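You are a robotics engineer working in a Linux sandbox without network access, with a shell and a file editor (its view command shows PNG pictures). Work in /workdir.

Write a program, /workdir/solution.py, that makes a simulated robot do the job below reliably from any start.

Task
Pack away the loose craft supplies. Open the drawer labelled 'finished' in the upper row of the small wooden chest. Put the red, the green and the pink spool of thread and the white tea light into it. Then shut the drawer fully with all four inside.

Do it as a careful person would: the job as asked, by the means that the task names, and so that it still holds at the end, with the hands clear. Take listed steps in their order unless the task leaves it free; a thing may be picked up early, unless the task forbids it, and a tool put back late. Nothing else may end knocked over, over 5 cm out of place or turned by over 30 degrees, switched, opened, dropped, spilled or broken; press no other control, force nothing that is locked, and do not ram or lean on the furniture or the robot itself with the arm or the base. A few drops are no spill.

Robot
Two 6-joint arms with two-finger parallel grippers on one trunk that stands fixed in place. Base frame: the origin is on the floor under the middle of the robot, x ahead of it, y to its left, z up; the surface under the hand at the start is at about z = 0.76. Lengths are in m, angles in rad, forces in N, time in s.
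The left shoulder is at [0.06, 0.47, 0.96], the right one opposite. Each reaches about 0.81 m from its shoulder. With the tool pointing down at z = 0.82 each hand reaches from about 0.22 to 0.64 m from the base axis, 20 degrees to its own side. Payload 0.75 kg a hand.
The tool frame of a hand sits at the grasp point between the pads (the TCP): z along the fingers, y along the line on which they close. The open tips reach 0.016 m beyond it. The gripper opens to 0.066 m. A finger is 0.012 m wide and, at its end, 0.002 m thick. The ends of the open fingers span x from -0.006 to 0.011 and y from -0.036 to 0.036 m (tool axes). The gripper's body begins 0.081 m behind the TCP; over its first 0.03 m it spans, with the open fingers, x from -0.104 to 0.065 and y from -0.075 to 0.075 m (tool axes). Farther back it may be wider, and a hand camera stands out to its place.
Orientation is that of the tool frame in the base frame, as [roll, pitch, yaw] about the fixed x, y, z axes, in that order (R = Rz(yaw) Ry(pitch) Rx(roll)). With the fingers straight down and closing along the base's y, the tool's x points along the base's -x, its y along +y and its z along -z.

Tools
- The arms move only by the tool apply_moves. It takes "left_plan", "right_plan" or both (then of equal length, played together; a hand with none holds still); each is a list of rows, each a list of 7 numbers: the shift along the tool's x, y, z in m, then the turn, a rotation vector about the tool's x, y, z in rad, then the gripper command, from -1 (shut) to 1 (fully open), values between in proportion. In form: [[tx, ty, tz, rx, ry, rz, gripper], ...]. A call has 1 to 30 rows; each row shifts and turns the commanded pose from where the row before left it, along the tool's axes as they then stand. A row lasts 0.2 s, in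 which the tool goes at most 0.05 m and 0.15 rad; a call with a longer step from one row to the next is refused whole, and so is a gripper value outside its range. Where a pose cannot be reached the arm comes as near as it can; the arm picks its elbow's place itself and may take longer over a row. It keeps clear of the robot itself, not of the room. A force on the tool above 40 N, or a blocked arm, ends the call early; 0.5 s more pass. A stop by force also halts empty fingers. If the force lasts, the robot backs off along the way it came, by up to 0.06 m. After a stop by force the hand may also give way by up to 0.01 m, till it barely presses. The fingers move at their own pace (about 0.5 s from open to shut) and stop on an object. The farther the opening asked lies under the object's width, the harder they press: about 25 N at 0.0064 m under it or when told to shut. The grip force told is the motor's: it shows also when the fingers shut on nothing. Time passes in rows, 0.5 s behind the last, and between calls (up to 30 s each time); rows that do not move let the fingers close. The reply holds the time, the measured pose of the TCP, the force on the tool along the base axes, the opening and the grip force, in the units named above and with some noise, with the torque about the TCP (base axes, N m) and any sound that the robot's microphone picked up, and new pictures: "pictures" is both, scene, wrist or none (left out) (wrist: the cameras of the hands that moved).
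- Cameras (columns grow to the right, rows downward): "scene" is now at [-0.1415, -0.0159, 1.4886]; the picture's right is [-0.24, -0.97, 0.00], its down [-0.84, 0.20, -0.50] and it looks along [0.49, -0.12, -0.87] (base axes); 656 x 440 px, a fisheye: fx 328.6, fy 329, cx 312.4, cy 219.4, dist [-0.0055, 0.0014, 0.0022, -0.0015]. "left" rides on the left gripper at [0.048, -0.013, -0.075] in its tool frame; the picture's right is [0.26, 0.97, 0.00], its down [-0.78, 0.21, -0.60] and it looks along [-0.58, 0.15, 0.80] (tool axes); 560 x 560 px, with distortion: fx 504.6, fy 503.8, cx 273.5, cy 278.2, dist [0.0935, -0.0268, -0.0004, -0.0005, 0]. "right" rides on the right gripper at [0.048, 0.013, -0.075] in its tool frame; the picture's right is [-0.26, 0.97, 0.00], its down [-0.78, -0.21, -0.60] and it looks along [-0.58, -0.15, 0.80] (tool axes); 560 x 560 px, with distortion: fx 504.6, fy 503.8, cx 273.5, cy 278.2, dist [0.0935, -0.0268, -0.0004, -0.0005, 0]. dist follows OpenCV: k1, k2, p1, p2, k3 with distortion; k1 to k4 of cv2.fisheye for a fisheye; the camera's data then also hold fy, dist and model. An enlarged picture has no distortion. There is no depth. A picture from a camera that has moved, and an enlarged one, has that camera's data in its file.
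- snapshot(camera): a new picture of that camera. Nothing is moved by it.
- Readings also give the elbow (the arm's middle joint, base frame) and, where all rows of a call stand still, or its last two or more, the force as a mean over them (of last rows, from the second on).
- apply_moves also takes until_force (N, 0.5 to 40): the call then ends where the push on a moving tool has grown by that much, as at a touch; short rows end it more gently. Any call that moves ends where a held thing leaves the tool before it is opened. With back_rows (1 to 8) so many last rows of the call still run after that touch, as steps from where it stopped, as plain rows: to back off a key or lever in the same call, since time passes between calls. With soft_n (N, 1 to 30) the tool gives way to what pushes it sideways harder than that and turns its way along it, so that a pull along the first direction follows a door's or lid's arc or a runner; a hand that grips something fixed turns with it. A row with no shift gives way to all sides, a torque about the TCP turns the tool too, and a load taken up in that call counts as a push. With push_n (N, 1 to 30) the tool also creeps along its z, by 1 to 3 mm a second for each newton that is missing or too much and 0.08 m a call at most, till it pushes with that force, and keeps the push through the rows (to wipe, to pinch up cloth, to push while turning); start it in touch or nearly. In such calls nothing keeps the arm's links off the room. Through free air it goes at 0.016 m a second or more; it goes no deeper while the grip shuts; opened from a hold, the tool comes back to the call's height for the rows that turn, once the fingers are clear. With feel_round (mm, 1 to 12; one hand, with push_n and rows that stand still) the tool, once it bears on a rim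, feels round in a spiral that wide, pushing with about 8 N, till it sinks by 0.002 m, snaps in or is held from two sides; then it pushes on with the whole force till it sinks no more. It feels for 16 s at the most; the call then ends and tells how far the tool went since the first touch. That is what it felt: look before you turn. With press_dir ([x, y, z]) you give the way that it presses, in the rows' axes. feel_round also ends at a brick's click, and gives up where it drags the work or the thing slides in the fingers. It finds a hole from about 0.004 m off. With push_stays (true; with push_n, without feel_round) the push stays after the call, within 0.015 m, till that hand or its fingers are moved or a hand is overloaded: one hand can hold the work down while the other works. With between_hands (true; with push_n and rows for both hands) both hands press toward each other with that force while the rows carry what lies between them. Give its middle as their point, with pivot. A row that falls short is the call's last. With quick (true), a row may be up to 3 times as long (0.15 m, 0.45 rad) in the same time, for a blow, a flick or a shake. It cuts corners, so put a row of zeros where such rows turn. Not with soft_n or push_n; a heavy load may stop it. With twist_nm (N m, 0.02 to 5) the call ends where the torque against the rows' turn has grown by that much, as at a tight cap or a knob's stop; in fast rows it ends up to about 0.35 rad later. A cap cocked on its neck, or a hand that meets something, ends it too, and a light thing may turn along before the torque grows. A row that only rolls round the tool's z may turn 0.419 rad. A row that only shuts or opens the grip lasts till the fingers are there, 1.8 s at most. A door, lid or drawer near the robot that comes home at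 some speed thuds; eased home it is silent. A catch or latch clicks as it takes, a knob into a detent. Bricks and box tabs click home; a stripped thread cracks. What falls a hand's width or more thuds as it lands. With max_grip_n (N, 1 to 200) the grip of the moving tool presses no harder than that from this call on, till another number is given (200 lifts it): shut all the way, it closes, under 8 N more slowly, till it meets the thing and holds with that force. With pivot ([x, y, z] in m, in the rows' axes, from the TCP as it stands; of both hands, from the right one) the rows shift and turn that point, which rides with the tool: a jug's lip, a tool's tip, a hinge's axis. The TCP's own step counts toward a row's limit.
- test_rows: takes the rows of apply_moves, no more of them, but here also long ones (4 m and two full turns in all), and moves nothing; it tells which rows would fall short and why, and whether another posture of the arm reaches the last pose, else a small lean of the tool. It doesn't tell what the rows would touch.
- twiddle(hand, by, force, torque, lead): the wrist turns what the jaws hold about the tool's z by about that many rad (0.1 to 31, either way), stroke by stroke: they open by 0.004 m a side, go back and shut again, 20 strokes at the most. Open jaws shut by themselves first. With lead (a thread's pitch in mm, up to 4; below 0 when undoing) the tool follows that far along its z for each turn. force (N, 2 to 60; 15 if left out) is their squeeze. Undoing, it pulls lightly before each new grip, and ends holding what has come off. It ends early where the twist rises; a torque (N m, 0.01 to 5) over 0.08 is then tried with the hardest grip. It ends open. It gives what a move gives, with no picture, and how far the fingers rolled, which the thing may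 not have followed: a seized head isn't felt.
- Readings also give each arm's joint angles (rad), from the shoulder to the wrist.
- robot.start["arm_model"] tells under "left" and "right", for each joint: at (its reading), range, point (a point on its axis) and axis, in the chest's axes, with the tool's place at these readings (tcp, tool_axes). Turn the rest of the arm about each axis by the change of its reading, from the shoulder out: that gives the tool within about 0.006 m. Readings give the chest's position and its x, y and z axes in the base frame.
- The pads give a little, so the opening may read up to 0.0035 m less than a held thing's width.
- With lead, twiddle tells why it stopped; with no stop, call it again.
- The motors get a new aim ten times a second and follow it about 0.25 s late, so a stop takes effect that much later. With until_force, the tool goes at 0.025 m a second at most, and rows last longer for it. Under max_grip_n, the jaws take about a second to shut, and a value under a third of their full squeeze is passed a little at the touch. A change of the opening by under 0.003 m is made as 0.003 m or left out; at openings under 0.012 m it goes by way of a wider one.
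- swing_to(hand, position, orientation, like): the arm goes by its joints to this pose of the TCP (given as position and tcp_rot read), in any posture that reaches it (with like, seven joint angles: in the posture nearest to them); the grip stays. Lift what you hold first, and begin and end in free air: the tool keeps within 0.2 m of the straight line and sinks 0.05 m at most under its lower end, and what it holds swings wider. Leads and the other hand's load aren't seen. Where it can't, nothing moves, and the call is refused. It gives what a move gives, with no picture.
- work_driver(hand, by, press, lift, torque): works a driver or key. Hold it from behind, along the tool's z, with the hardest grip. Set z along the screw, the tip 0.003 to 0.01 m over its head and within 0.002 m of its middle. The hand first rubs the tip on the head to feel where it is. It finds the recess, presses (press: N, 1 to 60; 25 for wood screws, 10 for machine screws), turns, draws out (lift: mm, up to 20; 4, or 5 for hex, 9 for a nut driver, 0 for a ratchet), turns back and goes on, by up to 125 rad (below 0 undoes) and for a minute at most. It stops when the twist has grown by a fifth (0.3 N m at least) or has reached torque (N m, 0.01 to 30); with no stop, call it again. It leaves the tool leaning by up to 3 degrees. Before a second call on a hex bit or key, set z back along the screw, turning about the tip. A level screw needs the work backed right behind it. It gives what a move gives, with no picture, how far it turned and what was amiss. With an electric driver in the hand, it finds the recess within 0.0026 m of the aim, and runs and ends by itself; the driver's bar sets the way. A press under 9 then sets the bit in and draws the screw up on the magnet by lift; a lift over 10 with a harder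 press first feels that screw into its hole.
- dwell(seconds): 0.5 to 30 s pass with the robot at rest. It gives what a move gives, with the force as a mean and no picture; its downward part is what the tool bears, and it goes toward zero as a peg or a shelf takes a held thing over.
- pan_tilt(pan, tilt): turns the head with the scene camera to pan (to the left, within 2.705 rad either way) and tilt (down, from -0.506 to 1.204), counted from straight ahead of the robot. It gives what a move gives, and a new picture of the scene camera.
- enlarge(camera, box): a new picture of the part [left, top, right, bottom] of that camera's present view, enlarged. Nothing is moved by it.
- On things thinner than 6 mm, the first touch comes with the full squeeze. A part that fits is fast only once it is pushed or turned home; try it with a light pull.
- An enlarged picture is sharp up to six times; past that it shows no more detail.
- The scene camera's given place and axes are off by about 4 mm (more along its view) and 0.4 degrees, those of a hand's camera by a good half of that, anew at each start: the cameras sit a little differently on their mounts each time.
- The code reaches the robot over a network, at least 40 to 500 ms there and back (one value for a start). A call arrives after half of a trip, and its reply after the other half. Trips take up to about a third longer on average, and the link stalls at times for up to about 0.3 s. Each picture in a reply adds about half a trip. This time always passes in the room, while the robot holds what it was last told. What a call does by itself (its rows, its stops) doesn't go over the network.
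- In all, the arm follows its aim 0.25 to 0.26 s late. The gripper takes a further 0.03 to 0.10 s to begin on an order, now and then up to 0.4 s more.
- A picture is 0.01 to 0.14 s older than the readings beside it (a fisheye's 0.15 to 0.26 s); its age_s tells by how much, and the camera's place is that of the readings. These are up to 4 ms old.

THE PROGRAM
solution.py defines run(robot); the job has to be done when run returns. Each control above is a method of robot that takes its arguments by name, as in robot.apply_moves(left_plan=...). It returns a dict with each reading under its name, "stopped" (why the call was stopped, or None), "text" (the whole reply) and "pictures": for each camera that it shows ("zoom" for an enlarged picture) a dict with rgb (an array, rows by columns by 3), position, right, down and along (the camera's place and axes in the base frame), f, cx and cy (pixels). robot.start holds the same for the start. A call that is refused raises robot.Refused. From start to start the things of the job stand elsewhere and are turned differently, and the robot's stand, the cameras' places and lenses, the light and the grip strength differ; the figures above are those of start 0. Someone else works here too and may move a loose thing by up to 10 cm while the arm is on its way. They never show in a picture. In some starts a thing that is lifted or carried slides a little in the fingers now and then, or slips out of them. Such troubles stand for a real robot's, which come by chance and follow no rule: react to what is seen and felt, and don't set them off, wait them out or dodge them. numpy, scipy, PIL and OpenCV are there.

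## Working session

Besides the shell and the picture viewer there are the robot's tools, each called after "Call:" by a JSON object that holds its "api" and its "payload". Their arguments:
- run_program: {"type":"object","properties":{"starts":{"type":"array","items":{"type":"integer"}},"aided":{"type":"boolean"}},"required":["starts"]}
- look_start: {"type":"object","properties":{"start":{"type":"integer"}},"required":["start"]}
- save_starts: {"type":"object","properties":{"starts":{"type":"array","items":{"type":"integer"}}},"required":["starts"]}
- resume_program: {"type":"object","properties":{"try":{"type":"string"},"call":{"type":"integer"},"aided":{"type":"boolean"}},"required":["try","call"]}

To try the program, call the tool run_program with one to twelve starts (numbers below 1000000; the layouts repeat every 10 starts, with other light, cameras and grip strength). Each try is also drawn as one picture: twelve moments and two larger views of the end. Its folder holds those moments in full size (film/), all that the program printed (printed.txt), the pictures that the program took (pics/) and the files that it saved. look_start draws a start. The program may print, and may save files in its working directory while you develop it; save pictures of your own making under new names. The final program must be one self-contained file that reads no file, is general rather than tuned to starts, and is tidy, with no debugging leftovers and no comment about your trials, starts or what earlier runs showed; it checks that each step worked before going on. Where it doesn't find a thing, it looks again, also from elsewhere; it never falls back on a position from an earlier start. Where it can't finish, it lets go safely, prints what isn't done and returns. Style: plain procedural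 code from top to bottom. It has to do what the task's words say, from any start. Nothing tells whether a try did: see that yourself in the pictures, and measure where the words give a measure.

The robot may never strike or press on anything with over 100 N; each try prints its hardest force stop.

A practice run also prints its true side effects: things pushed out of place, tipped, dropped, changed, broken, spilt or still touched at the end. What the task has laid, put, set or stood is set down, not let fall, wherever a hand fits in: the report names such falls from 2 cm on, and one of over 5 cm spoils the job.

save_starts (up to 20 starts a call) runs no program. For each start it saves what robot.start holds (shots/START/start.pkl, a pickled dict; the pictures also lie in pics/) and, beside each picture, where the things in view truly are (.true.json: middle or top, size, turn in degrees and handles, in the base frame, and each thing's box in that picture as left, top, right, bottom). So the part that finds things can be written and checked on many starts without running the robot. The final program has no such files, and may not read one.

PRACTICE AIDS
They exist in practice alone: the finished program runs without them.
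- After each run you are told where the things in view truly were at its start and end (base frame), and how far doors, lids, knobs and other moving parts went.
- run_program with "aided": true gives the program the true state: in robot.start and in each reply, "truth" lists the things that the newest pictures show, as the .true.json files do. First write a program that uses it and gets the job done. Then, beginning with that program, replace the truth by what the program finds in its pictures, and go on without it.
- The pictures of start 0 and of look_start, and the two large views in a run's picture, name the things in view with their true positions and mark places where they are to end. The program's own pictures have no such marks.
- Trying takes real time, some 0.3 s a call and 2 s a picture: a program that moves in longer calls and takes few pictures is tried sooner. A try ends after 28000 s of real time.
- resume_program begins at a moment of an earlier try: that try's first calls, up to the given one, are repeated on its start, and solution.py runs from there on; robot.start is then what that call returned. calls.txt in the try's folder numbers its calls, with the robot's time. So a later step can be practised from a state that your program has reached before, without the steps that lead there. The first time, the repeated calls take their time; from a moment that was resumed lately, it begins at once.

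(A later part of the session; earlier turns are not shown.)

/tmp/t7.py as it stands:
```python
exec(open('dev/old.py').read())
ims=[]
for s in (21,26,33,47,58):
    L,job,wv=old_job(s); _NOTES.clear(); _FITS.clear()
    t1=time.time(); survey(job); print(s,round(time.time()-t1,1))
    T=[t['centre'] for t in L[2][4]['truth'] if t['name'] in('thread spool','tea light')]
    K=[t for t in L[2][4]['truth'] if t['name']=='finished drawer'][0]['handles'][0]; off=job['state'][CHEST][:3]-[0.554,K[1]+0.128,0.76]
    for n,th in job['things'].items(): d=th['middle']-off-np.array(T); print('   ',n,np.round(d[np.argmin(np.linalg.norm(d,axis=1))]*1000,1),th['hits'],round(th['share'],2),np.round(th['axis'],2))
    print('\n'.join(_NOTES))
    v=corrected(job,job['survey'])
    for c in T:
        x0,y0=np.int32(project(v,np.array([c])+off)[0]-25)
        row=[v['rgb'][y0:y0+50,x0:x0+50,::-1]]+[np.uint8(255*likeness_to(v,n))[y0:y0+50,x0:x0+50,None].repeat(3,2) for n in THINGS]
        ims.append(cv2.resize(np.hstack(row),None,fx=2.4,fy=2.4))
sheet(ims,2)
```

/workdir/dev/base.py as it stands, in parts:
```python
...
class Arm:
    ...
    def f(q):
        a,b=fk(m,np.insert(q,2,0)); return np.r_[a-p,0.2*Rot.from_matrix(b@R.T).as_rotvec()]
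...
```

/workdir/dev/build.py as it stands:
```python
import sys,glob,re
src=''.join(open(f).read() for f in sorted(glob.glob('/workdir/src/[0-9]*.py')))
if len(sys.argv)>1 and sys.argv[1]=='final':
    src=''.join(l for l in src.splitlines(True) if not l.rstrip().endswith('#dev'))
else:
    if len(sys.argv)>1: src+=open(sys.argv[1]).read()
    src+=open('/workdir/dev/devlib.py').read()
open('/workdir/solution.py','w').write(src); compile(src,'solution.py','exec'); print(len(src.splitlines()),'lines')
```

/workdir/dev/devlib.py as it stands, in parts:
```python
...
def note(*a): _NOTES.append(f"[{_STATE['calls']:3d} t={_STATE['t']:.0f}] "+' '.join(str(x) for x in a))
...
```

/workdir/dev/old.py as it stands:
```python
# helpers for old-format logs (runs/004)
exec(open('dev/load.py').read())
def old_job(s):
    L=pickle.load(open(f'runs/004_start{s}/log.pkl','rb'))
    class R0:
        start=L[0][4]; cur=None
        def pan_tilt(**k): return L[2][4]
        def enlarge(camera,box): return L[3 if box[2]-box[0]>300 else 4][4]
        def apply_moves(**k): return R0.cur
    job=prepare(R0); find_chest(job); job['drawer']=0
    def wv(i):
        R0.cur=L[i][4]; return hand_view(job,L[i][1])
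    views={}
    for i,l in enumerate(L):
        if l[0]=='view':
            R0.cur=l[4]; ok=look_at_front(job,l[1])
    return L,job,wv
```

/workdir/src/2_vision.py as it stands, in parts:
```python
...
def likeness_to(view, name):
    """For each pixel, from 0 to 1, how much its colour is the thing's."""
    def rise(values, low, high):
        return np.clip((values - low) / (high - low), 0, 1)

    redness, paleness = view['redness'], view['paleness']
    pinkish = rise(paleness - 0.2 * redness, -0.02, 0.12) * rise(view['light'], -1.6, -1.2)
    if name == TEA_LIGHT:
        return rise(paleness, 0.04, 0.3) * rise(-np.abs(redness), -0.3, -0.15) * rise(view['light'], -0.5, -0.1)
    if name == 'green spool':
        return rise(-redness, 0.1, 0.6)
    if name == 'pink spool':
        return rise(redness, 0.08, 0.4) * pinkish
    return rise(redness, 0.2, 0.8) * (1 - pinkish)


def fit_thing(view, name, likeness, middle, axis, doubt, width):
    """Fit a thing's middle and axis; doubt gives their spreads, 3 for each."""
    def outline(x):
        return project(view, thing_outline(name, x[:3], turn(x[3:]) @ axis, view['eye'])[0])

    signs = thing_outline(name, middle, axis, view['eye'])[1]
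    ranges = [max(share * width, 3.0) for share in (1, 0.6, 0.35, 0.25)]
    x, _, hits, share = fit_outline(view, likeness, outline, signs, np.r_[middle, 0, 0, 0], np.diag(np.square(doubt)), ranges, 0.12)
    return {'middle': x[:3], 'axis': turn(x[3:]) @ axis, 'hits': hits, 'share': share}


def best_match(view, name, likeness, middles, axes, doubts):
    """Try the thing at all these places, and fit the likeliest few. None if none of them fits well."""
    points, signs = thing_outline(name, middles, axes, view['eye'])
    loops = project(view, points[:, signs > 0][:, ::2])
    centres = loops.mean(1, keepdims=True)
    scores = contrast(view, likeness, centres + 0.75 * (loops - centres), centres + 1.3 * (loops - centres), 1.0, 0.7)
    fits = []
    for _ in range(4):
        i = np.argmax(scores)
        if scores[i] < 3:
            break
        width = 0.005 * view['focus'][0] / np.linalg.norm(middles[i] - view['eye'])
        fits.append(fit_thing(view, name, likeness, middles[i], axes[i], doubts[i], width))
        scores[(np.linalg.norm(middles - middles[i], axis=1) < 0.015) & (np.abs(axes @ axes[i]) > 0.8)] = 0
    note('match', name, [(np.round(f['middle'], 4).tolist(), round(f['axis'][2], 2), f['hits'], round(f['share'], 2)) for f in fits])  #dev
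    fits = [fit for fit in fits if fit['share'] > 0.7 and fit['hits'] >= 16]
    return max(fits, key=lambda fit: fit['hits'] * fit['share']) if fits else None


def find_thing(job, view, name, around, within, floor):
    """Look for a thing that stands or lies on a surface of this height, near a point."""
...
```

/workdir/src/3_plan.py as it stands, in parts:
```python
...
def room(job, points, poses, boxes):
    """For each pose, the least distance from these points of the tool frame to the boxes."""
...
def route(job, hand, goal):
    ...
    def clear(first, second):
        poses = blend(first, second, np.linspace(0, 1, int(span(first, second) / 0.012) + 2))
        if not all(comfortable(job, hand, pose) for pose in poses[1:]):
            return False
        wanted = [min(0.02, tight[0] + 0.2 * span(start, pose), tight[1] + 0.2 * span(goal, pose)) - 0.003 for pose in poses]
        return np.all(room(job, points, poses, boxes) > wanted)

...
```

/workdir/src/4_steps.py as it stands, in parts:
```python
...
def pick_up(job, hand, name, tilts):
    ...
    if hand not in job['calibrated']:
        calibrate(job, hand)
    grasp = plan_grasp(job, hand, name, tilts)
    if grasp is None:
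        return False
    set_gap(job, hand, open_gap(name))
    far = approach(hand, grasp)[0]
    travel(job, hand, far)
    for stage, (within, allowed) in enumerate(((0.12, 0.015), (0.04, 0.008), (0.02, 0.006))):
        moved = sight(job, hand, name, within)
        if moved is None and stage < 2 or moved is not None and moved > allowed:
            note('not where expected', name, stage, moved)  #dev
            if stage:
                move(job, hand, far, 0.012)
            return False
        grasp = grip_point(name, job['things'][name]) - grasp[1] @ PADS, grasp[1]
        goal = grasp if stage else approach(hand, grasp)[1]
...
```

View /workdir/view/a.png

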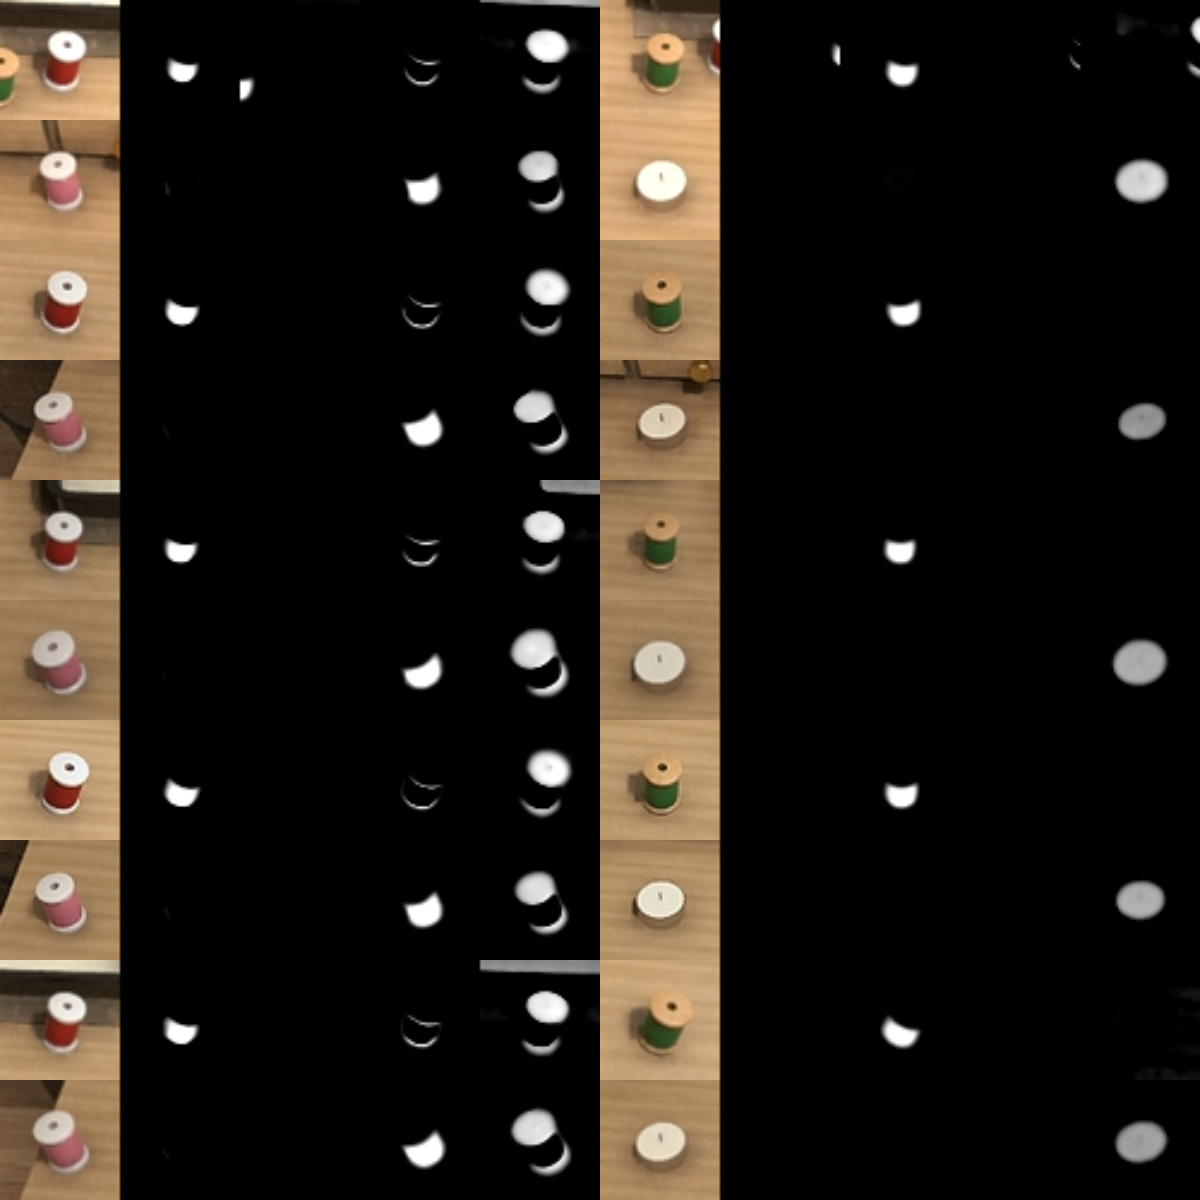

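```bash
cd /workdir; python3 - <<'E'
s=open('src/2_vision.py').read()
old=s[s.index("    redness, paleness = view['redness'], view['paleness']\n"):s.index("def fit_thing")]
new='''    redness, paleness = view['redness'], view['paleness']
    if name == TEA_LIGHT:
        return rise(paleness, 0.04, 0.3) * rise(-np.abs(redness), -0.3, -0.15) * rise(view['light'], -0.5, -0.1)
    if name == 'green spool':
        return rise(-redness, 0.08, 0.5)
    pinkish = rise(paleness - 0.2 * redness, -0.02, 0.12) * rise(view['light'], -1.6, -1.2)
    near_red = cv2.dilate(rise(redness, 0.5, 0.9) * (1 - pinkish), np.ones((7, 7)))
    if name == 'pink spool':
        return rise(redness, 0.08, 0.45) * pinkish * (1 - near_red)
    return rise(redness, 0.1, 0.65) * near_red


'''
s=s.replace(old,new)
s=s.replace("round(f['axis'][2], 2), f['hits'], round(f['share'], 2))","round(float(f['axis'][2]), 2), f['hits'], round(float(f['share']), 2))")
open('src/2_vision.py','w').write(s)
E
python3 /tmp/t7.py | grep -v match
cat > /tmp/t8.py <<'E'
exec(open('dev/old.py').read())
D=pickle.load(open('/tmp/D.pkl','rb'))
corrected=lambda job,v,state=None: v
for s,i,tag,v,T,tz in D:
    if tag not in('near','above'): continue
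    out=[]
    for name in THINGS:
        t=time.time(); ar=v['eye']+v['axes']@[0,-0.3,1]*(v['eye'][2]-0.78)/-(v['axes']@[0,-0.3,1])[2]
        th=find_thing(None,v,name,ar,(0.12,0.12),tz)
        if th:
            d=th['middle']-np.array([c for n,c in T]); d=d[np.argmin(np.linalg.norm(d,axis=1))]
            out.append(f"{name[:5]} {np.round(d*1000,1)} {th['hits']} {th['share']:.2f} az{th['axis'][2]:.1f} {time.time()-t:.1f}s")
    print(s,i,tag,' | '.join(out))
E
python3 /tmp/t8.py
```

```text
21 0.5
    red spool [-1.6  0.1  0.7] 32 0.89 [-0.  0.  1.]
    green spool [-0.6 -0.1  0.6] 36 1.0 [-0.  0.  1.]
    pink spool [0.1 0.4 0.8] 36 1.0 [-0. -0.  1.]
    white tea light [-1.8  0.4 -3.8] 44 1.0 [-0. -0.  1.]
26 0.5
    red spool [ 0.5 -0.6  0.7] 36 1.0 [-0.  0.  1.]
    green spool [ 0.  -0.3  0.7] 35 0.97 [-0. -0.  1.]
    pink spool [-0.2  0.9  0.5] 36 1.0 [-0. -0.  1.]
    white tea light [-1.1  0.2 -4.3] 44 1.0 [0. 0. 1.]
33 0.5
    red spool [-0.3  0.7  0.5] 36 1.0 [-0.  0.  1.]
    green spool [0.2 0.8 0.6] 36 1.0 [-0.  0.  1.]
    pink spool [0.1 1.5 0.7] 36 1.0 [-0. -0.  1.]
    white tea light [-1.4  1.1 -3.9] 44 1.0 [-0. -0.  1.]
47 0.5
    red spool [ 0.1 -0.7  0.5] 35 0.97 [-0.  0.  1.]
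    green spool [ 0.2 -0.1  0.7] 35 0.97 [-0.  0.  1.]
    pink spool [0.7 1.  0.7] 36 1.0 [-0. -0.  1.]
    white tea light [-0.6  0.3 -4.6] 44 1.0 [0. 0. 1.]
58 0.5
    red spool [ 0.2 -0.4  0.5] 36 1.0 [-0.  0.  1.]
    green spool [-0.3 -1.2  0.4] 33 0.92 [-0.  0.  1.]
    pink spool [-1.   0.7  0.7] 36 1.0 [-0. -0.  1.]
    white tea light [-1.8  0.  -4. ] 44 1.0 [ 0. -0.  1.]
21 16 above pink  [2.1 0.5 0.3] 16 1.00 az1.0 0.0s
21 17 near pink  [-0.8  1.   2.9] 25 1.00 az1.0 0.1s | white [30.7 11.4 -9.9] 43 0.98 az1.0 0.1s
21 19 above white [-2.9  0.1 -2.3] 35 1.00 az1.0 0.0s
21 20 near white [-2.8  0.6 -4.1] 44 1.00 az1.0 0.0s
21 23 above red s [-0.3 -0.3 -0.8] 30 0.94 az1.0 0.1s | green [-0.4  0.5 -0.9] 36 1.00 az1.0 0.1s
21 24 near red s [-0.7  0.4  0.5] 36 1.00 az1.0 0.1s | green [-1.   1.7  0.3] 23 1.00 az1.0 0.1s | white [ 24.8  15.2 -18.1] 40 0.91 az1.0 0.1s
21 26 above 
21 27 near red s [-0.2 -0.7  0.5] 28 0.78 az1.0 0.1s | green [-1.1  0.3  1. ] 32 1.00 az1.0 0.1s | white [43.2 -8.8 -9.5] 35 1.00 az1.0 0.0s
26 16 above green [ 1.2 -1.6 -0.9] 36 1.00 az1.0 0.1s
26 17 near green [ 1.1 -1.3 -0.5] 36 1.00 az1.0 0.1s
26 19 above pink  [-0.9 -0.4  1.8] 28 1.00 az1.0 0.1s
26 20 near pink  [-1.9 -1.3  1.9] 18 1.00 az1.0 0.1s | white [ 34.4   0.3 -10.8] 44 1.00 az1.0 0.0s
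26 22 above white [ 1.4 -0.6 -6.7] 38 1.00 az1.0 0.0s
26 23 near white [ 2.4 -1.3 -5.3] 44 1.00 az1.0 0.0s
26 26 above 
26 27 near red s [ 2.7  1.5 -1.9] 36 1.00 az1.0 0.1s | white [ 24.7  19.7 -19.1] 34 0.77 az1.0 0.1s
33 16 above red s [ 1.1 -3.1 -0.7] 36 1.00 az1.0 0.1s | green [ 0.5 -1.6 -0.6] 25 1.00 az1.0 0.1s
33 17 near red s [ 0.2 -3.3  1.5] 21 1.00 az1.0 0.1s | green [ 0.3 -2.   1.1] 36 1.00 az1.0 0.1s
33 19 above pink  [-1.7  1.   0.2] 27 1.00 az1.0 0.1s | white [-2.9  2.8 -3.9] 31 1.00 az1.0 0.0s
33 20 near pink  [-0.  -0.3  0.2] 36 1.00 az1.0 0.1s | white [ 23.8 -15.4 -20.5] 43 0.98 az1.0 0.0s
33 22 above green [-3.8  2.6  2.1] 30 0.83 az1.0 0.1s | white [-2.3  1.2 -3. ] 44 1.00 az1.0 0.0s
33 23 near white [-1.4 -0.3 -2.8] 44 1.00 az1.0 0.0s
33 26 above red s [-4. -1. -0.] 18 1.00 az1.0 0.1s
33 27 near red s [-2.  -1.4 -0.9] 34 0.97 az1.0 0.1s | green [-2.9 -0.4 -0.4] 18 1.00 az1.0 0.1s | white [ 35.4   6.8 -10.7] 43 0.98 az1.0 0.1s
47 16 above green [-0.7 -0.6 -0. ] 22 1.00 az1.0 0.0s
47 17 near green [-0.4 -1.6  0. ] 36 1.00 az1.0 0.1s
47 19 above pink  [-1.6  0.3  1.2] 28 1.00 az1.0 0.1s
47 20 near pink  [-0.5 -0.3  2.1] 30 1.00 az1.0 0.1s | white [ 26.6  -6.1 -19.3] 41 0.93 az1.0 0.0s
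47 22 above white [ 0.3 -1.6 -5.2] 37 1.00 az1.0 0.0s
47 23 near white [ 1.2 -1.2 -6.1] 44 1.00 az1.0 0.0s
47 26 above red s [-2.6  0.6 -0. ] 24 1.00 az1.0 0.0s
47 27 near red s [-2.4 -0.3  0.6] 36 1.00 az1.0 0.1s | white [ 22.1  14.4 -18.1] 35 0.80 az1.0 0.0s
58 16 above pink  [-1.9  0.2  1.6] 27 1.00 az1.0 0.1s
58 17 near pink  [-2.5  0.5  2.1] 31 1.00 az1.0 0.1s | white [ 26.9  -3.  -20.3] 43 0.98 az1.0 0.0s
58 19 above white [-2.3 -0.4 -4. ] 44 1.00 az1.0 0.0s
58 20 near white [-1.5 -0.5 -5. ] 44 1.00 az1.0 0.0s
58 23 above red s [-0.1 -2.  -0.6] 31 0.97 az1.0 0.1s
58 24 near red s [-0.3 -2.9 -0.4] 36 1.00 az1.0 0.1s | white [ 25.2  10.1 -19.4] 37 0.84 az1.0 0.1s
58 26 above green [-1.3 -0.3  0.3] 28 1.00 az1.0 0.1s
58 27 near green [-1.7 -0.6  1.3] 32 1.00 az1.0 0.1s
```

```bash
cd /workdir; python3 - <<'E'
s=open('src/4_steps.py').read()
s=s.replace("((0.12, 0.015), (0.04, 0.008), (0.02, 0.006))","((0.021, 0.015), (0.015, 0.008), (0.012, 0.006))")
open('src/4_steps.py','w').write(s)
E
python3 dev/build.py
```

```text
1221 lines
```

Call:
{"api": "run_program", "payload": {"starts": [1], "aided": true}}

```text
start 1: the program crashed; ended at 195 s after 101 calls; force stops 0; side effects: thread spool is still touched; picture: runs/009_start1/film.png
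truly, at the start (base frame, m): finished drawer middle [0.612, 0.056, 0.891], slid to 0.0005 (shut 0.0, open 0.12); thread spool middle [0.472, -0.141, 0.781], turned 49.0 degrees; thread spool middle [0.453, -0.089, 0.781], turned -154.0 degrees; thread spool middle [0.507, 0.234, 0.781], turned 72.0 degrees; tea light middle [0.407, 0.075, 0.772], turned 35.0 degrees
truly, at the end (base frame, m): finished drawer middle [0.492, 0.056, 0.891], slid to 0.12 (shut 0.0, open 0.12); thread spool middle [0.34, -0.064, 0.808], turned 42.0 degrees; thread spool middle [0.453, -0.089, 0.781], turned -154.0 degrees; thread spool middle [0.507, 0.234, 0.781], turned 72.0 degrees; tea light middle [0.345, 0.088, 0.772], turned 30.0 degrees; powder tray middle [0.575, -0.162, 0.783], turned -90.0 degrees; domes drawer middle [0.612, 0.184, 0.795], slid to 0.0 (shut 0.0, open 0.12); circles drawer middle [0.611, 0.184, 0.891], slid to 0.001 (shut 0.0, open 0.12); findings chest middle [0.639, 0.184, 0.86], turned -90.0 degrees
truly, parts that move: finished drawer slides from 0 (shut) to 120 (open) mm: 0.5 at the start, -0 to 120 on the way, 120 at the end; rings drawer slides from 0 (shut) to 120 (open) mm: 1.4 at the start, 1.4 to 1.4 on the way, 1.4 at the end; circles drawer slides from 0 (shut) to 120 (open) mm: 1 at the start, 1 to 1 on the way, 1 at the end; domes drawer slides from 0 (shut) to 120 (open) mm: 0 at the start, 0 to 0 on the way, 0 at the end; caps drawer slides from 0 (shut) to 120 (open) mm: 0.2 at the start, 0.2 to 0.2 on the way, 0.2 at the end; magnets drawer slides from 0 (shut) to 120 (open) mm: 0.1 at the start, 0.1 to 0.2 on the way, 0.2 at the end
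Traceback (most recent call last):
  File "solution.py", line 1217, in run
    try: _run(_Rec(robot))
         ~~~~^^^^^^^^^^^^^
  File "solution.py", line 1190, in run
    stow(job, hand, name)
    ~~~~^^^^^^^^^^^^^^^^^
  File "solution.py", line 1141, in stow
    put_in(job, hand)
    ~~~~~~^^^^^^^^^^^
  File "solution.py", line 1117, in put_in
    travel(job, hand, way_in(job, hand)[0])
    ~~~~~~^^^^^^^^^^^^^^^^^^^^^^^^^^^^^^^^^
  File "solution.py", line 807, in travel
    way = route(job, hand, goal)
  File "solution.py", line 728, in route
    firsts += [stop] * from_start
              ~~~~~~~^~~~~~~~~~~~
TypeError: can't multiply sequence by non-int of type 'numpy.bool'
```

```bash
cd /workdir; cut -c1-230 runs/009_start1/notes.txt
```

```text
[  1 t=4]    move l [0.3  0.45 1.12] err [ 0.8  0.3 -2.7] rot 1.0 F 12 gap 0.066 q5 1.682
[  3 t=6] chest search (np.float64(11.487656866014003), (np.float64(0.552), np.float64(0.17788750156240746), 0.76, np.float64(0.0)))
[  4 t=6] front None 250 0.88 look [0. 0. 0. 0. 0. 0.] out [ 0.6  1.   1.2  0.2  0.  -0. ]
[  7 t=6] labels [0.95 0.53 0.36]
[  8 t=6] match red spool [([0.4705, -0.1424, 0.781], 1.0, 36, 1.0), ([0.4591, -0.1383, 0.773], 0.0, 21, 0.58), ([0.4611, -0.1446, 0.7728], -0.0, 19, 0.53), ([0.4653, -0.137, 0.7729], 0.0, 19, 0.53)]
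[  8 t=6] match green spool [([0.4522, -0.0904, 0.7808], 1.0, 36, 1.0), ([0.4407, -0.087, 0.7729], 0.0, 22, 0.61), ([0.4413, -0.0925, 0.773], -0.0, 19, 0.53), ([0.4478, -0.0868, 0.7731], 0.0, 15, 0.42)]
[  8 t=6] match pink spool [([0.5068, 0.2332, 0.781], 1.0, 36, 1.0), ([0.4934, 0.2281, 0.7733], -0.0, 24, 0.67), ([0.4975, 0.235, 0.773], 0.0, 23, 0.64), ([0.5013, 0.2264, 0.7729], -0.0, 22, 0.61)]
[  8 t=6] match white tea light [([0.4051, 0.0744, 0.7668], 1.0, 44, 1.0), ([0.4933, -0.1445, 0.7668], 1.0, 22, 0.5), ([0.5304, 0.2374, 0.767], 1.0, 25, 0.57), ([0.6062, -0.1051, 0.7669], 1.0, 21, 0.48)]
[ 10 t=17]    move l [0.334 0.185 0.965] err [ 2.   1.7 -0.9] rot 1.1 F 12 gap 0.066 q5 0.953
[ 11 t=18] mount [-1.6 -0.  -1.1] 0.9387755102040817
[ 11 t=18] front left 178 0.91 look [-0.1  0.   0.  -0.   0.  -0. ] out [ 0.7  1.   1.3  0.1 -0.  -0.1]
[ 12 t=21]    move l [0.385 0.253 0.885] err [-0.9 -0.8 -0.5] rot 0.7 F 7 gap 0.066 q5 0.325
[ 13 t=22] front left 182 0.94 look [-0.6 -0.5  0.2  0.1 -0.1  0.2] out [ 0.6  1.   1.3  0.1 -0.  -0. ]
[ 14 t=26]    move l [0.345 0.052 0.896] err [-0.   1.  -0.2] rot 0.7 F 14 gap 0.066 q5 1.018
[ 15 t=26] front left 195 0.94 look [ 0.7 -0.6 -0.3  0.  -0.1  0.2] out [ 0.6  1.   1.3  0.2  0.  -0. ]
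[ 16 t=29]    move l [0.444 0.082 0.925] err [-1.1 -2.1  2.5] rot 0.5 F 21 gap 0.066 q5 1.185
[ 17 t=30] front left 122 0.91 look [ 0.5 -0.1  0.3 -0.   0.3  0. ] out [ 0.7  1.   1.2  0.2 -0.  -0.1]
[ 17 t=30] calibrated left 4 [-0.6 -0.1 -0.2  2.8 -0.3  3.9] [-0.9  0.9 -1.1]
[ 18 t=30] match red spool [([0.4714, -0.1453, 0.7813], 1.0, 36, 1.0), ([0.46, -0.1411, 0.7732], 0.0, 21, 0.58), ([0.4608, -0.1472, 0.7734], -0.0, 20, 0.56), ([0.4665, -0.1402, 0.7733], 0.0, 17, 0.47)]
[ 18 t=30] match green spool [([0.4531, -0.0931, 0.7811], 1.0, 36, 1.0), ([0.4418, -0.0896, 0.7732], 0.0, 22, 0.61), ([0.4424, -0.0952, 0.7733], -0.0, 19, 0.53), ([0.4487, -0.0894, 0.7734], 0.0, 14, 0.39)]
[ 18 t=30] match pink spool [([0.5102, 0.2304, 0.7812], 1.0, 36, 1.0), ([0.4965, 0.225, 0.7734], -0.0, 26, 0.72), ([0.4994, 0.2317, 0.7734], 0.0, 21, 0.58), ([0.5047, 0.2237, 0.7731], -0.0, 20, 0.56)]
[ 18 t=30] match white tea light [([0.4067, 0.0719, 0.7672], 1.0, 44, 1.0), ([0.4943, -0.1475, 0.7671], 1.0, 23, 0.52), ([0.5553, -0.1074, 0.7677], 1.0, 21, 0.48), ([0.6073, -0.1089, 0.7671], 1.0, 21, 0.48)]
[ 19 t=30] match red spool [([0.4714, -0.1453, 0.7813], 1.0, 36, 1.0), ([0.4602, -0.141, 0.7733], 0.0, 21, 0.58), ([0.4608, -0.1472, 0.7734], -0.0, 20, 0.56), ([0.4667, -0.1404, 0.7734], 0.0, 18, 0.5)]
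[ 19 t=30] match green spool [([0.4531, -0.093, 0.7811], 1.0, 36, 1.0), ([0.4418, -0.0895, 0.7732], 0.0, 22, 0.61), ([0.4425, -0.095, 0.7733], -0.0, 20, 0.56), ([0.4489, -0.0893, 0.7734], 0.0, 14, 0.39)]
[ 19 t=30] match pink spool [([0.5102, 0.2302, 0.7812], 1.0, 36, 1.0), ([0.4965, 0.2248, 0.7734], -0.0, 26, 0.72), ([0.4994, 0.2316, 0.7734], 0.0, 21, 0.58), ([0.5028, 0.2227, 0.7735], -0.0, 21, 0.58)]
[ 19 t=30] match white tea light [([0.4067, 0.072, 0.7672], 1.0, 44, 1.0), ([0.4941, -0.1474, 0.7671], 1.0, 22, 0.5), ([0.5554, -0.1074, 0.7677], 1.0, 21, 0.48), ([0.6073, -0.109, 0.7671], 1.0, 21, 0.48)]
[ 20 t=30] match red spool [([0.4714, -0.1453, 0.7813], 1.0, 36, 1.0), ([0.46, -0.141, 0.7733], 0.0, 21, 0.58), ([0.4607, -0.1471, 0.7734], -0.0, 20, 0.56), ([0.4664, -0.1401, 0.7733], 0.0, 18, 0.5)]
[ 20 t=30] match green spool [([0.4531, -0.0931, 0.7811], 1.0, 36, 1.0), ([0.4418, -0.0895, 0.7732], 0.0, 22, 0.61), ([0.4426, -0.095, 0.7734], -0.0, 20, 0.56), ([0.4488, -0.089, 0.7734], 0.0, 14, 0.39)]
[ 20 t=30] match pink spool [([0.51, 0.2301, 0.7811], 1.0, 36, 1.0), ([0.4963, 0.2248, 0.7733], -0.0, 25, 0.69), ([0.4998, 0.2317, 0.7735], 0.0, 23, 0.64), ([0.5032, 0.2227, 0.7736], -0.0, 21, 0.58)]
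[ 20 t=30] match white tea light [([0.4066, 0.0719, 0.7672], 1.0, 44, 1.0), ([0.4943, -0.1475, 0.7671], 1.0, 23, 0.52), ([0.5553, -0.1074, 0.7677], 1.0, 21, 0.48), ([0.6072, -0.1091, 0.7671], 1.0, 21, 0.48)]
[ 21 t=30] match red spool [([0.4713, -0.1453, 0.7813], 1.0, 36, 1.0), ([0.4601, -0.141, 0.7733], 0.0, 21, 0.58), ([0.4607, -0.1472, 0.7734], -0.0, 20, 0.56), ([0.4665, -0.1402, 0.7733], 0.0, 17, 0.47)]
[ 21 t=30] match green spool [([0.4532, -0.0931, 0.7811], 1.0, 36, 1.0), ([0.4418, -0.0896, 0.7732], 0.0, 22, 0.61), ([0.4425, -0.0951, 0.7733], -0.0, 20, 0.56), ([0.4488, -0.0893, 0.7734], 0.0, 14, 0.39)]
[ 21 t=30] match pink spool [([0.5101, 0.2303, 0.7811], 1.0, 36, 1.0), ([0.4964, 0.2246, 0.7733], -0.0, 26, 0.72), ([0.4998, 0.2319, 0.7735], 0.0, 21, 0.58), ([0.5028, 0.2226, 0.7735], -0.0, 22, 0.61)]
[ 21 t=30] match white tea light [([0.4066, 0.0719, 0.7672], 1.0, 44, 1.0), ([0.4942, -0.1474, 0.7671], 1.0, 22, 0.5), ([0.5553, -0.1074, 0.7677], 1.0, 21, 0.48), ([0.6073, -0.1091, 0.7671], 1.0, 21, 0.48)]
[ 21 t=30] bring white tea light left [0.345 0.082 0.76 ] 0.45
[ 23 t=41]    move l [0.362 0.116 0.858] err [ 0.1  1.3 -4.2] rot 0.4 F 15 gap 0.062 q5 0.433
[ 24 t=42] match white tea light [([0.4048, 0.0715, 0.7679], 1.0, 44, 1.0), ([0.4049, 0.0714, 0.7678], 1.0, 44, 1.0), ([0.4045, 0.0721, 0.7683], 1.0, 44, 1.0)]
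[ 25 t=45]    move l [0.388 0.091 0.816] err [ 1.1 -1.9  2.4] rot 0.5 F 13 gap 0.062 q5 0.407
[ 26 t=46]    move l [0.388 0.091 0.816] err [ 1.9 -0.6  0.9] rot 0.5 F 7 gap 0.062 q5 0.386
[ 27 t=47]    move l [0.388 0.091 0.816] err [-0.6  0.3 -0.8] rot 0.4 F 3 gap 0.062 q5 0.396
[ 28 t=48] match white tea light [([0.4057, 0.0711, 0.7677], 1.0, 44, 1.0), ([0.4057, 0.0711, 0.7677], 1.0, 44, 1.0), ([0.39, 0.0686, 0.7676], 1.0, 3, 0.07)]
[ 29 t=50]    move l [0.405 0.072 0.783] err [0.6 0.3 0.8] rot 0.2 F 14 gap 0.062 q5 0.37
[ 30 t=51] match white tea light [([0.4066, 0.071, 0.7675], 1.0, 44, 1.0), ([0.4065, 0.071, 0.7676], 1.0, 44, 1.0)]
[ 32 t=56]    move l [0.402 0.076 0.813] err [-1.8  2.2 -3.2] rot 0.8 F 17 gap 0.0374 q5 0.422
[ 33 t=57] match white tea light [([0.0065, 0.0002, 0.0176], -0.91, 31, 1.0), ([0.008, -0.0, 0.0147], -0.9, 29, 0.97), ([0.0238, -0.0, 0.0137], -0.34, 10, 0.23), ([0.0085, 0.0013, 0.0315], -0.73, 20, 0.48)]
[ 33 t=57] load True [ 6.5  0.2 17.6] [-0.41  0.   -0.91] 0.0374
[ 34 t=59]    move l [0.344 0.084 0.811] err [ 1.2  0.3 -0.8] rot 0.3 F 17 gap 0.0374 q5 0.33
[ 35 t=60] match white tea light [([0.0069, 0.0002, 0.0166], -0.91, 31, 1.0), ([0.008, 0.0, 0.0145], -0.9, 30, 1.0), ([0.0084, 0.0007, 0.0236], -0.81, 19, 0.47), ([0.0108, 0.0002, 0.0071], -0.31, 8, 0.18)]
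[ 35 t=60] load True [ 6.9  0.2 16.6] [-0.42 -0.   -0.91] 0.0374
[ 36 t=62]    move l [0.344 0.083 0.789] err [-0.4  0.4  2.2] rot 0.2 F 9 gap 0.0374 q5 0.283
[ 37 t=63]    move l [0.344 0.083 0.789] err [ 0.1 -2.4  1.6] rot 0.4 F 13 gap 0.0374 q5 0.279
[ 38 t=64]    move l [0.344 0.083 0.789] err [ 0.7 -0.4  0.3] rot 0.3 F 7 gap 0.0374 q5 0.276
[ 39 t=66]    move l [0.344 0.083 0.785] err [-0.2  0.5  0.4] rot 0.1 F 7 gap 0.0374 q5 0.265
[ 39 t=66] touch [-0.2  0.5 -0.6]
[ 42 t=71]    move l [0.304 0.132 0.858] err [ 0.1 -1.1 -1. ] rot 0.3 F 14 gap 0.0623 q5 0.38
[ 43 t=71] match red spool [([0.4714, -0.1453, 0.7813], 1.0, 36, 1.0), ([0.4599, -0.1411, 0.7732], 0.0, 21, 0.58), ([0.4608, -0.1471, 0.7734], -0.0, 20, 0.56), ([0.4664, -0.1401, 0.7733], 0.0, 18, 0.5)]
[ 43 t=71] match green spool [([0.4531, -0.0931, 0.7811], 1.0, 36, 1.0), ([0.4418, -0.0894, 0.7732], 0.0, 21, 0.58), ([0.4425, -0.0952, 0.7733], -0.0, 20, 0.56), ([0.4489, -0.0894, 0.7734], 0.0, 14, 0.39)]
[ 43 t=71] match pink spool [([0.5093, 0.2305, 0.781], 1.0, 36, 1.0), ([0.4951, 0.2255, 0.7738], -0.0, 26, 0.72), ([0.4996, 0.2326, 0.7735], 0.0, 23, 0.64), ([0.5031, 0.2239, 0.7734], -0.0, 22, 0.61)]
[ 43 t=71] match white tea light [([0.3445, 0.0857, 0.7674], 1.0, 44, 1.0), ([0.4942, -0.1475, 0.7671], 1.0, 23, 0.52), ([0.5325, 0.2346, 0.7676], 1.0, 27, 0.61), ([0.6074, -0.1089, 0.7672], 1.0, 21, 0.48)]
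[ 45 t=77]    move l [0.468 0.052 0.899] err [1.7 0.4 4. ] rot 0.6 F 16 gap 0.066 q5 0.862
[ 46 t=78] front left 88 0.96 look [ 0.3  0.4  0.3 -0.9  0.5 -0.2] out [ 0.7  1.   1.3  0.2 -0.  -0.1]
[ 48 t=83]    move l [0.506 0.052 0.899] err [-1.5  0.1 -0.4] rot 0.5 F 18 gap 0.0389 q5 0.838
[ 49 t=84]    move l [0.506 0.052 0.899] err [0.8 0.5 0.2] rot 0.2 F 18 gap 0.0389 q5 0.838
[ 50 t=85] front left 61 0.87 look [-0.  -0.1 -0.1 -0.3 -0.3  0.3] out [ 0.7  1.   1.3  0.2 -0.  -0.1]
[ 51 t=87]    move l [0.528 0.051 0.899] err [-0.8 -0.7 -0.5] rot 0.2 F 19 gap 0.0389 q5 0.831
[ 53 t=94]    move l [0.418 0.051 0.899] err [-0.5  0.2  0.6] rot 0.5 F 19 gap 0.0191 q5 0.913
[ 54 t=96]    move l [0.408 0.051 0.899] err [ 0.9 -0.2  0.7] rot 0.8 F 23 gap 0.0189 q5 0.909
[ 56 t=99]    move l [0.348 0.053 0.898] err [-0.1  0.5 -0.8] rot 0.6 F 17 gap 0.04 q5 0.984
[ 58 t=102] front left 106 0.75 look [ 0.4 -0.7 -0.   0.1  0.   0.3] out [119.7   1.    1.3   0.2  -0.   -0.1]
[ 59 t=102] match red spool [([0.4717, -0.1455, 0.7813], 1.0, 36, 1.0), ([0.4602, -0.1414, 0.7733], 0.0, 21, 0.58), ([0.4622, -0.1476, 0.7731], -0.0, 19, 0.53), ([0.4665, -0.14, 0.7733], 0.0, 18, 0.5)]
[ 59 t=102] match green spool [([0.4534, -0.0932, 0.7812], 1.0, 36, 1.0), ([0.442, -0.0899, 0.7732], 0.0, 22, 0.61), ([0.4426, -0.0946, 0.7734], -0.0, 21, 0.58), ([0.4485, -0.0886, 0.7734], 0.0, 16, 0.44)]
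[ 59 t=102] match pink spool [([0.51, 0.2302, 0.7812], 1.0, 36, 1.0), ([0.4966, 0.225, 0.7735], -0.0, 23, 0.64), ([0.4994, 0.2316, 0.7735], 0.0, 22, 0.61), ([0.5049, 0.2236, 0.7732], -0.0, 20, 0.56)]
[ 59 t=102] match white tea light [([0.4945, -0.1477, 0.7672], 1.0, 23, 0.52), ([0.5304, 0.2416, 0.7668], 1.0, 25, 0.57), ([0.5555, -0.1074, 0.7677], 1.0, 21, 0.48), ([0.6076, -0.1086, 0.7673], 1.0, 21, 0.48)]
[ 59 t=102] bring red spool right [ 0.344 -0.068  0.76 ] 0.45
[ 60 t=110]    move l [0.3  0.45 1.12] err [ 3.1 -1.1 -4.5] rot 1.5 F 13 gap 0.066 q5 1.672
[ 62 t=116]    move r [ 0.334 -0.078  0.966] err [ 2.6 -2.2 -3.4] rot 1.3 F 16 gap 0.066 q5 1.016
[ 63 t=118] mount [ 2.4  1.  -3.4] 0.94
[ 63 t=118] front right 101 0.96 look [ 0. -0. -0. -0. -0. -0.] out [119.7   1.    1.3   0.2  -0.1  -0.2]
[ 64 t=120]    move r [ 0.385 -0.148  0.886] err [-2.4  3.  -2.2] rot 0.6 F 6 gap 0.066 q5 0.412
[ 65 t=122] front right 98 0.92 look [ 0.9 -0.2 -0.  -0.1  0.1  0.7] out [120.    1.    1.3   0.1  -0.1  -0. ]
[ 66 t=125]    move r [0.346 0.053 0.896] err [ 2.  -1.6  2. ] rot 0.5 F 21 gap 0.066 q5 0.965
[ 67 t=126] front right 130 0.88 look [-0.6 -0.4  0.1 -0.1 -0.1 -0.2] out [120.1   1.    1.3   0.1  -0.1  -0.1]
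[ 68 t=129]    move r [ 0.357 -0.017  0.986] err [-2.5  1.   1. ] rot 0.4 F 20 gap 0.066 q5 1.443
[ 69 t=130] front right 80 0.96 look [-0.3  0.2 -0.8 -0.  -0.3 -0. ] out [120.    1.    1.3   0.1  -0.1   0. ]
[ 69 t=130] calibrated right 4 [-0.2  0.1 -0.4 -0.2  0.5 -0.5] [-2.  -1.2 -1.5]
[ 71 t=135]    move r [ 0.437 -0.198  0.877] err [ 0.4  0.5 -1.1] rot 0.2 F 6 gap 0.0519 q5 0.602
[ 72 t=136] match red spool [([0.4734, -0.1417, 0.7805], 1.0, 36, 1.0), ([0.4662, -0.1551, 0.7734], -0.0, 9, 0.25), ([0.464, -0.1488, 0.7734], 0.0, 8, 0.22), ([0.4754, -0.1508, 0.7746], -0.0, 7, 0.19)]
[ 73 t=138]    move r [ 0.461 -0.164  0.834] err [-1.3 -0.5 -1. ] rot 0.3 F 14 gap 0.0519 q5 0.538
[ 74 t=139] match red spool [([0.4738, -0.1419, 0.7809], 1.0, 36, 1.0), ([0.4647, -0.1511, 0.7721], -0.0, 10, 0.28), ([0.4695, -0.1532, 0.7732], -0.0, 10, 0.28), ([0.475, -0.1468, 0.7744], -0.0, 11, 0.31)]
[ 75 t=142]    move r [ 0.473 -0.143  0.801] err [ 0.4 -0.8  0.2] rot 0.3 F 15 gap 0.0519 q5 0.503
[ 76 t=143] match red spool [([0.4728, -0.142, 0.7804], 1.0, 35, 0.97), ([0.4645, -0.1498, 0.7701], -0.0, 13, 0.36), ([0.4696, -0.1521, 0.7729], 0.0, 8, 0.22), ([0.4747, -0.1459, 0.772], -0.0, 14, 0.39)]
[ 78 t=148]    move r [ 0.471 -0.148  0.83 ] err [-2.  -1.  -2.7] rot 0.5 F 18 gap 0.0242 q5 0.557
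[ 79 t=148] match red spool [([0.0161, -0.0003, 0.0195], -0.97, 15, 0.42), ([0.018, 0.0, 0.0057], -0.99, 22, 0.61), ([0.009, -0.0007, 0.0166], -0.9, 31, 1.0), ([0.0093, -0.0005, 0.0151], -0.91, 30, 1.0)]
[ 79 t=148] load True [ 9.  -0.7 16.6] [-0.43  0.01 -0.9 ] 0.0242
[ 80 t=151]    move r [ 0.404 -0.129  0.852] err [ 1.2 -1.5  0.2] rot 0.6 F 17 gap 0.0242 q5 0.52
[ 81 t=153]    move r [ 0.344 -0.067  0.825] err [ 0.2 -1.4  2. ] rot 0.3 F 7 gap 0.0242 q5 0.391
[ 82 t=154] match red spool [([0.0082, -0.0008, 0.0202], -0.89, 32, 1.0), ([0.0169, 0.0004, 0.0153], -0.98, 20, 0.56), ([0.0134, -0.0005, 0.0319], -0.96, 15, 0.42), ([0.0089, -0.0003, 0.0172], -0.9, 30, 0.97)]
[ 82 t=154] load True [ 8.2 -0.8 20.2] [-0.46  0.01 -0.89] 0.0242
[ 83 t=156]    move r [ 0.343 -0.069  0.806] err [-0.1  3.   0.7] rot 0.4 F 7 gap 0.0242 q5 0.337
[ 84 t=157]    move r [ 0.343 -0.069  0.806] err [ 0.7  1.  -0.1] rot 0.2 F 13 gap 0.0242 q5 0.339
[ 85 t=158]    move r [ 0.343 -0.069  0.802] err [-0.2 -0.5  0.9] rot 0.4 F 7 gap 0.0242 q5 0.321
[ 85 t=158] touch [-0.2 -0.5 -0.1]
[ 88 t=165]    move r [ 0.303 -0.118  0.878] err [ 0.5 -0.5 -3.3] rot 0.4 F 15 gap 0.0524 q5 0.435
[ 89 t=170]    move r [ 0.3  -0.45  1.12] err [ 0.1 -1.2 -1. ] rot 1.2 F 13 gap 0.0524 q5 1.672
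[ 90 t=170] match red spool [([0.3437, -0.072, 0.7814], 1.0, 34, 0.94), ([0.3349, -0.072, 0.774], -0.0, 20, 0.56), ([0.3377, -0.0683, 0.774], 0.0, 15, 0.42), ([0.3414, -0.0737, 0.7736], 0.0, 12, 0.33)]
[ 90 t=170] match green spool [([0.4552, -0.0915, 0.7815], 1.0, 36, 1.0), ([0.4437, -0.0884, 0.7735], 0.0, 22, 0.61), ([0.4441, -0.0927, 0.7737], -0.0, 21, 0.58), ([0.45, -0.0867, 0.7737], 0.0, 16, 0.44)]
[ 90 t=170] match pink spool [([0.511, 0.2322, 0.7814], 1.0, 36, 1.0), ([0.4975, 0.2276, 0.7734], -0.0, 24, 0.67), ([0.5006, 0.2337, 0.7737], 0.0, 23, 0.64), ([0.5048, 0.2252, 0.7737], -0.0, 22, 0.61)]
[ 90 t=170] match white tea light [([0.346, 0.087, 0.7677], 1.0, 44, 1.0), ([0.3606, -0.0708, 0.7674], 1.0, 19, 0.43), ([0.5306, 0.2434, 0.7674], 1.0, 25, 0.57), ([0.6092, -0.1065, 0.7676], 1.0, 21, 0.48)]
[ 92 t=180]    move l [ 0.311 -0.02   0.879] err [ 0.8  5.2 -6.8] rot 1.5 F 16 gap 0.051 q5 0.695
[ 93 t=181] match red spool [([0.3432, -0.0744, 0.7794], 1.0, 36, 1.0), ([0.3334, -0.0637, 0.7738], -0.0, 9, 0.25), ([0.3395, -0.0613, 0.7737], -0.0, 7, 0.19), ([0.3372, -0.0731, 0.7743], -0.0, 10, 0.28)]
[ 94 t=183]    move l [ 0.332 -0.053  0.833] err [ 1.  -0.   2.1] rot 0.2 F 17 gap 0.051 q5 0.682
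[ 95 t=184]    move l [ 0.332 -0.053  0.833] err [ 0.6 -1.1 -0.3] rot 0.3 F 15 gap 0.051 q5 0.677
[ 96 t=185] match red spool [([0.3434, -0.0745, 0.7803], 1.0, 35, 0.97), ([0.3381, -0.0632, 0.7728], 0.0, 9, 0.25), ([0.3347, -0.0681, 0.7738], -0.0, 7, 0.19), ([0.3374, -0.0739, 0.7745], -0.0, 10, 0.28)]
[ 97 t=188]    move l [ 0.343 -0.073  0.8  ] err [-0.3  1.5  0.2] rot 0.2 F 21 gap 0.051 q5 0.684
[ 98 t=188] match red spool [([0.3431, -0.0742, 0.7813], 1.0, 24, 0.67), ([0.3361, -0.0681, 0.7687], 0.01, 13, 0.36), ([0.3492, -0.0667, 0.7736], 0.0, 9, 0.26), ([0.3412, -0.0655, 0.7685], 0.01, 13, 0.36)]
[100 t=194]    move l [ 0.341 -0.067  0.83 ] err [-0.4  0.4 -1.7] rot 0.1 F 23 gap 0.0244 q5 0.728
[101 t=194] match red spool [([0.0052, 0.0007, 0.0232], -0.89, 31, 1.0), ([0.0142, 0.0001, 0.02], -0.96, 16, 0.46), ([0.0101, -0.0001, 0.0335], -0.98, 14, 0.39), ([0.006, 0.0003, 0.0199], -0.9, 29, 0.97)]
[101 t=194] load True [ 5.2  0.7 23.2] [-0.45  0.01 -0.89] 0.0244
[101 t=194]   way [0.534 0.056 0.915] 0.45 0.0 11.2
[101 t=194]   way [0.522 0.057 0.92 ] 0.37 -0.05 14.0
[101 t=194]   way [0.508 0.057 0.92 ] 0.37 -0.05 14.4
[101 t=194]   way [0.508 0.057 0.948] 0.37 -0.05 29.1
[101 t=194]   way [0.508 0.057 0.98 ] 0.37 -0.05 40.9
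[101 t=194]   way [0.488 0.163 0.984] 0.37 -0.05 50.0
[101 t=194] cpu 23.2
```

View /workdir/runs/009_start1/film.png

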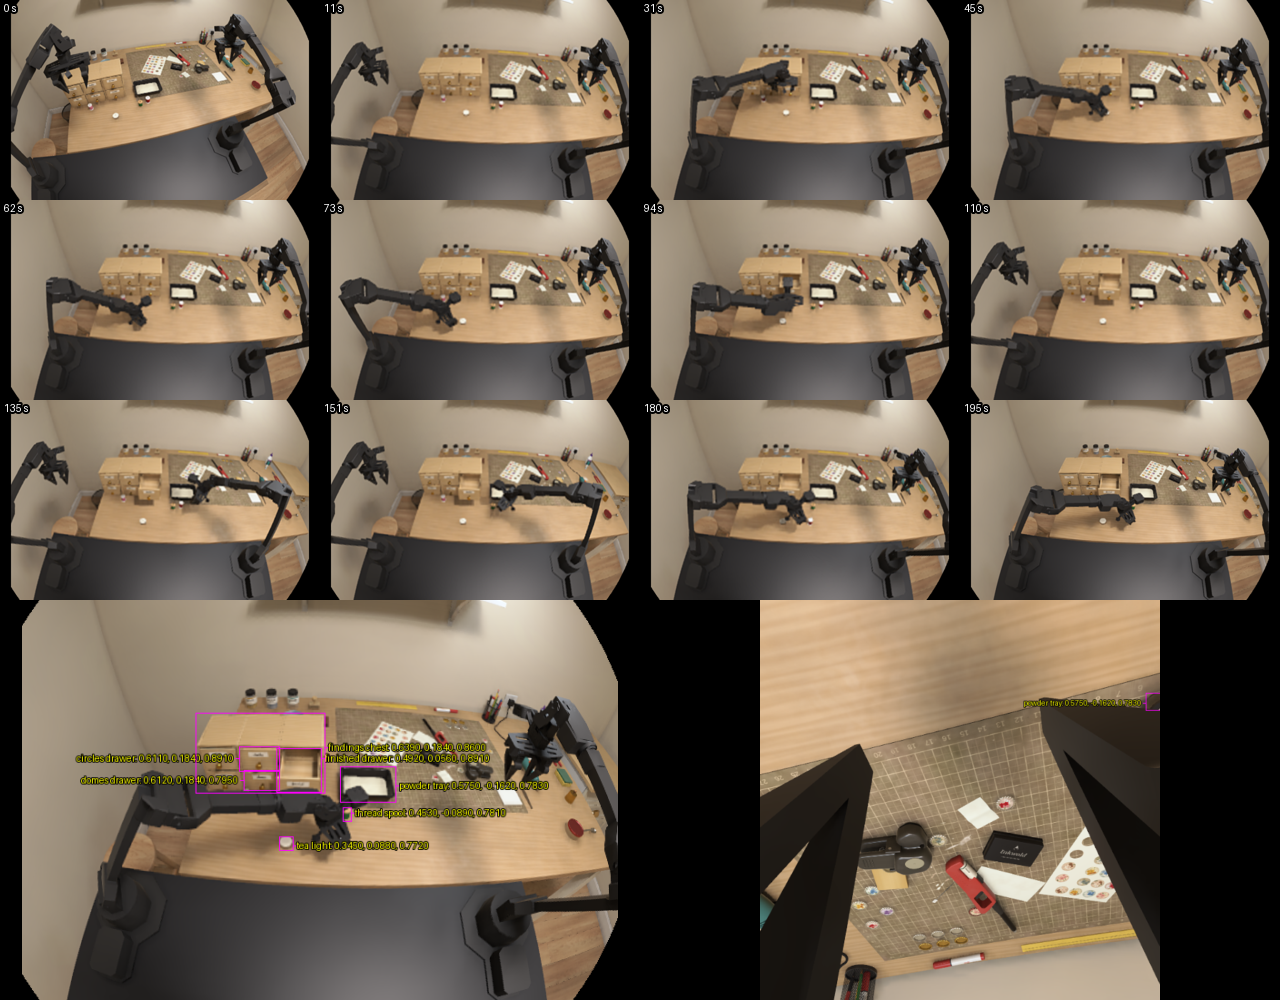

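```bash
cd /workdir; python3 - <<'E'
s=open('src/3_plan.py').read()
s=s.replace("return np.all(room(job, points, poses, boxes) > wanted)","return bool(np.all(room(job, points, poses, boxes) > wanted))")
open('src/3_plan.py','w').write(s)
s=open('src/2_vision.py').read()
a=s.index("    note('match', name"); b=s.index("\n",a)
s=s[:a]+"    note_match(view, name, fits)  #dev"+s[b:]
open('src/2_vision.py','w').write(s)
s=open('dev/devlib.py').read()
s=s.replace("_INK=[]","""def note_match(view,name,fits):
    fits=sorted(fits,key=lambda f:-f['hits']*f['share'])
    note('  match' if view['hand'] else '    survey',name[:5],*[f"{np.round(f['middle'],4)} az{f['axis'][2]:.2f} {f['hits']} {f['share']:.2f}" for f in fits[:1]],*[f"({f['hits']} {f['share']:.2f})" for f in fits[1:2]])
_INK=[]""")
open('dev/devlib.py','w').write(s)
E
cat > dev/n.sh <<'E'
#!/bin/bash
# compact notes: dev/n.sh rundir
grep -v -e '   move' -e '    survey' -e 'chest search' -e labels $1/notes.txt | cut -c1-170
E
chmod +x dev/n.sh; python3 dev/build.py
```

```text
1224 lines
```

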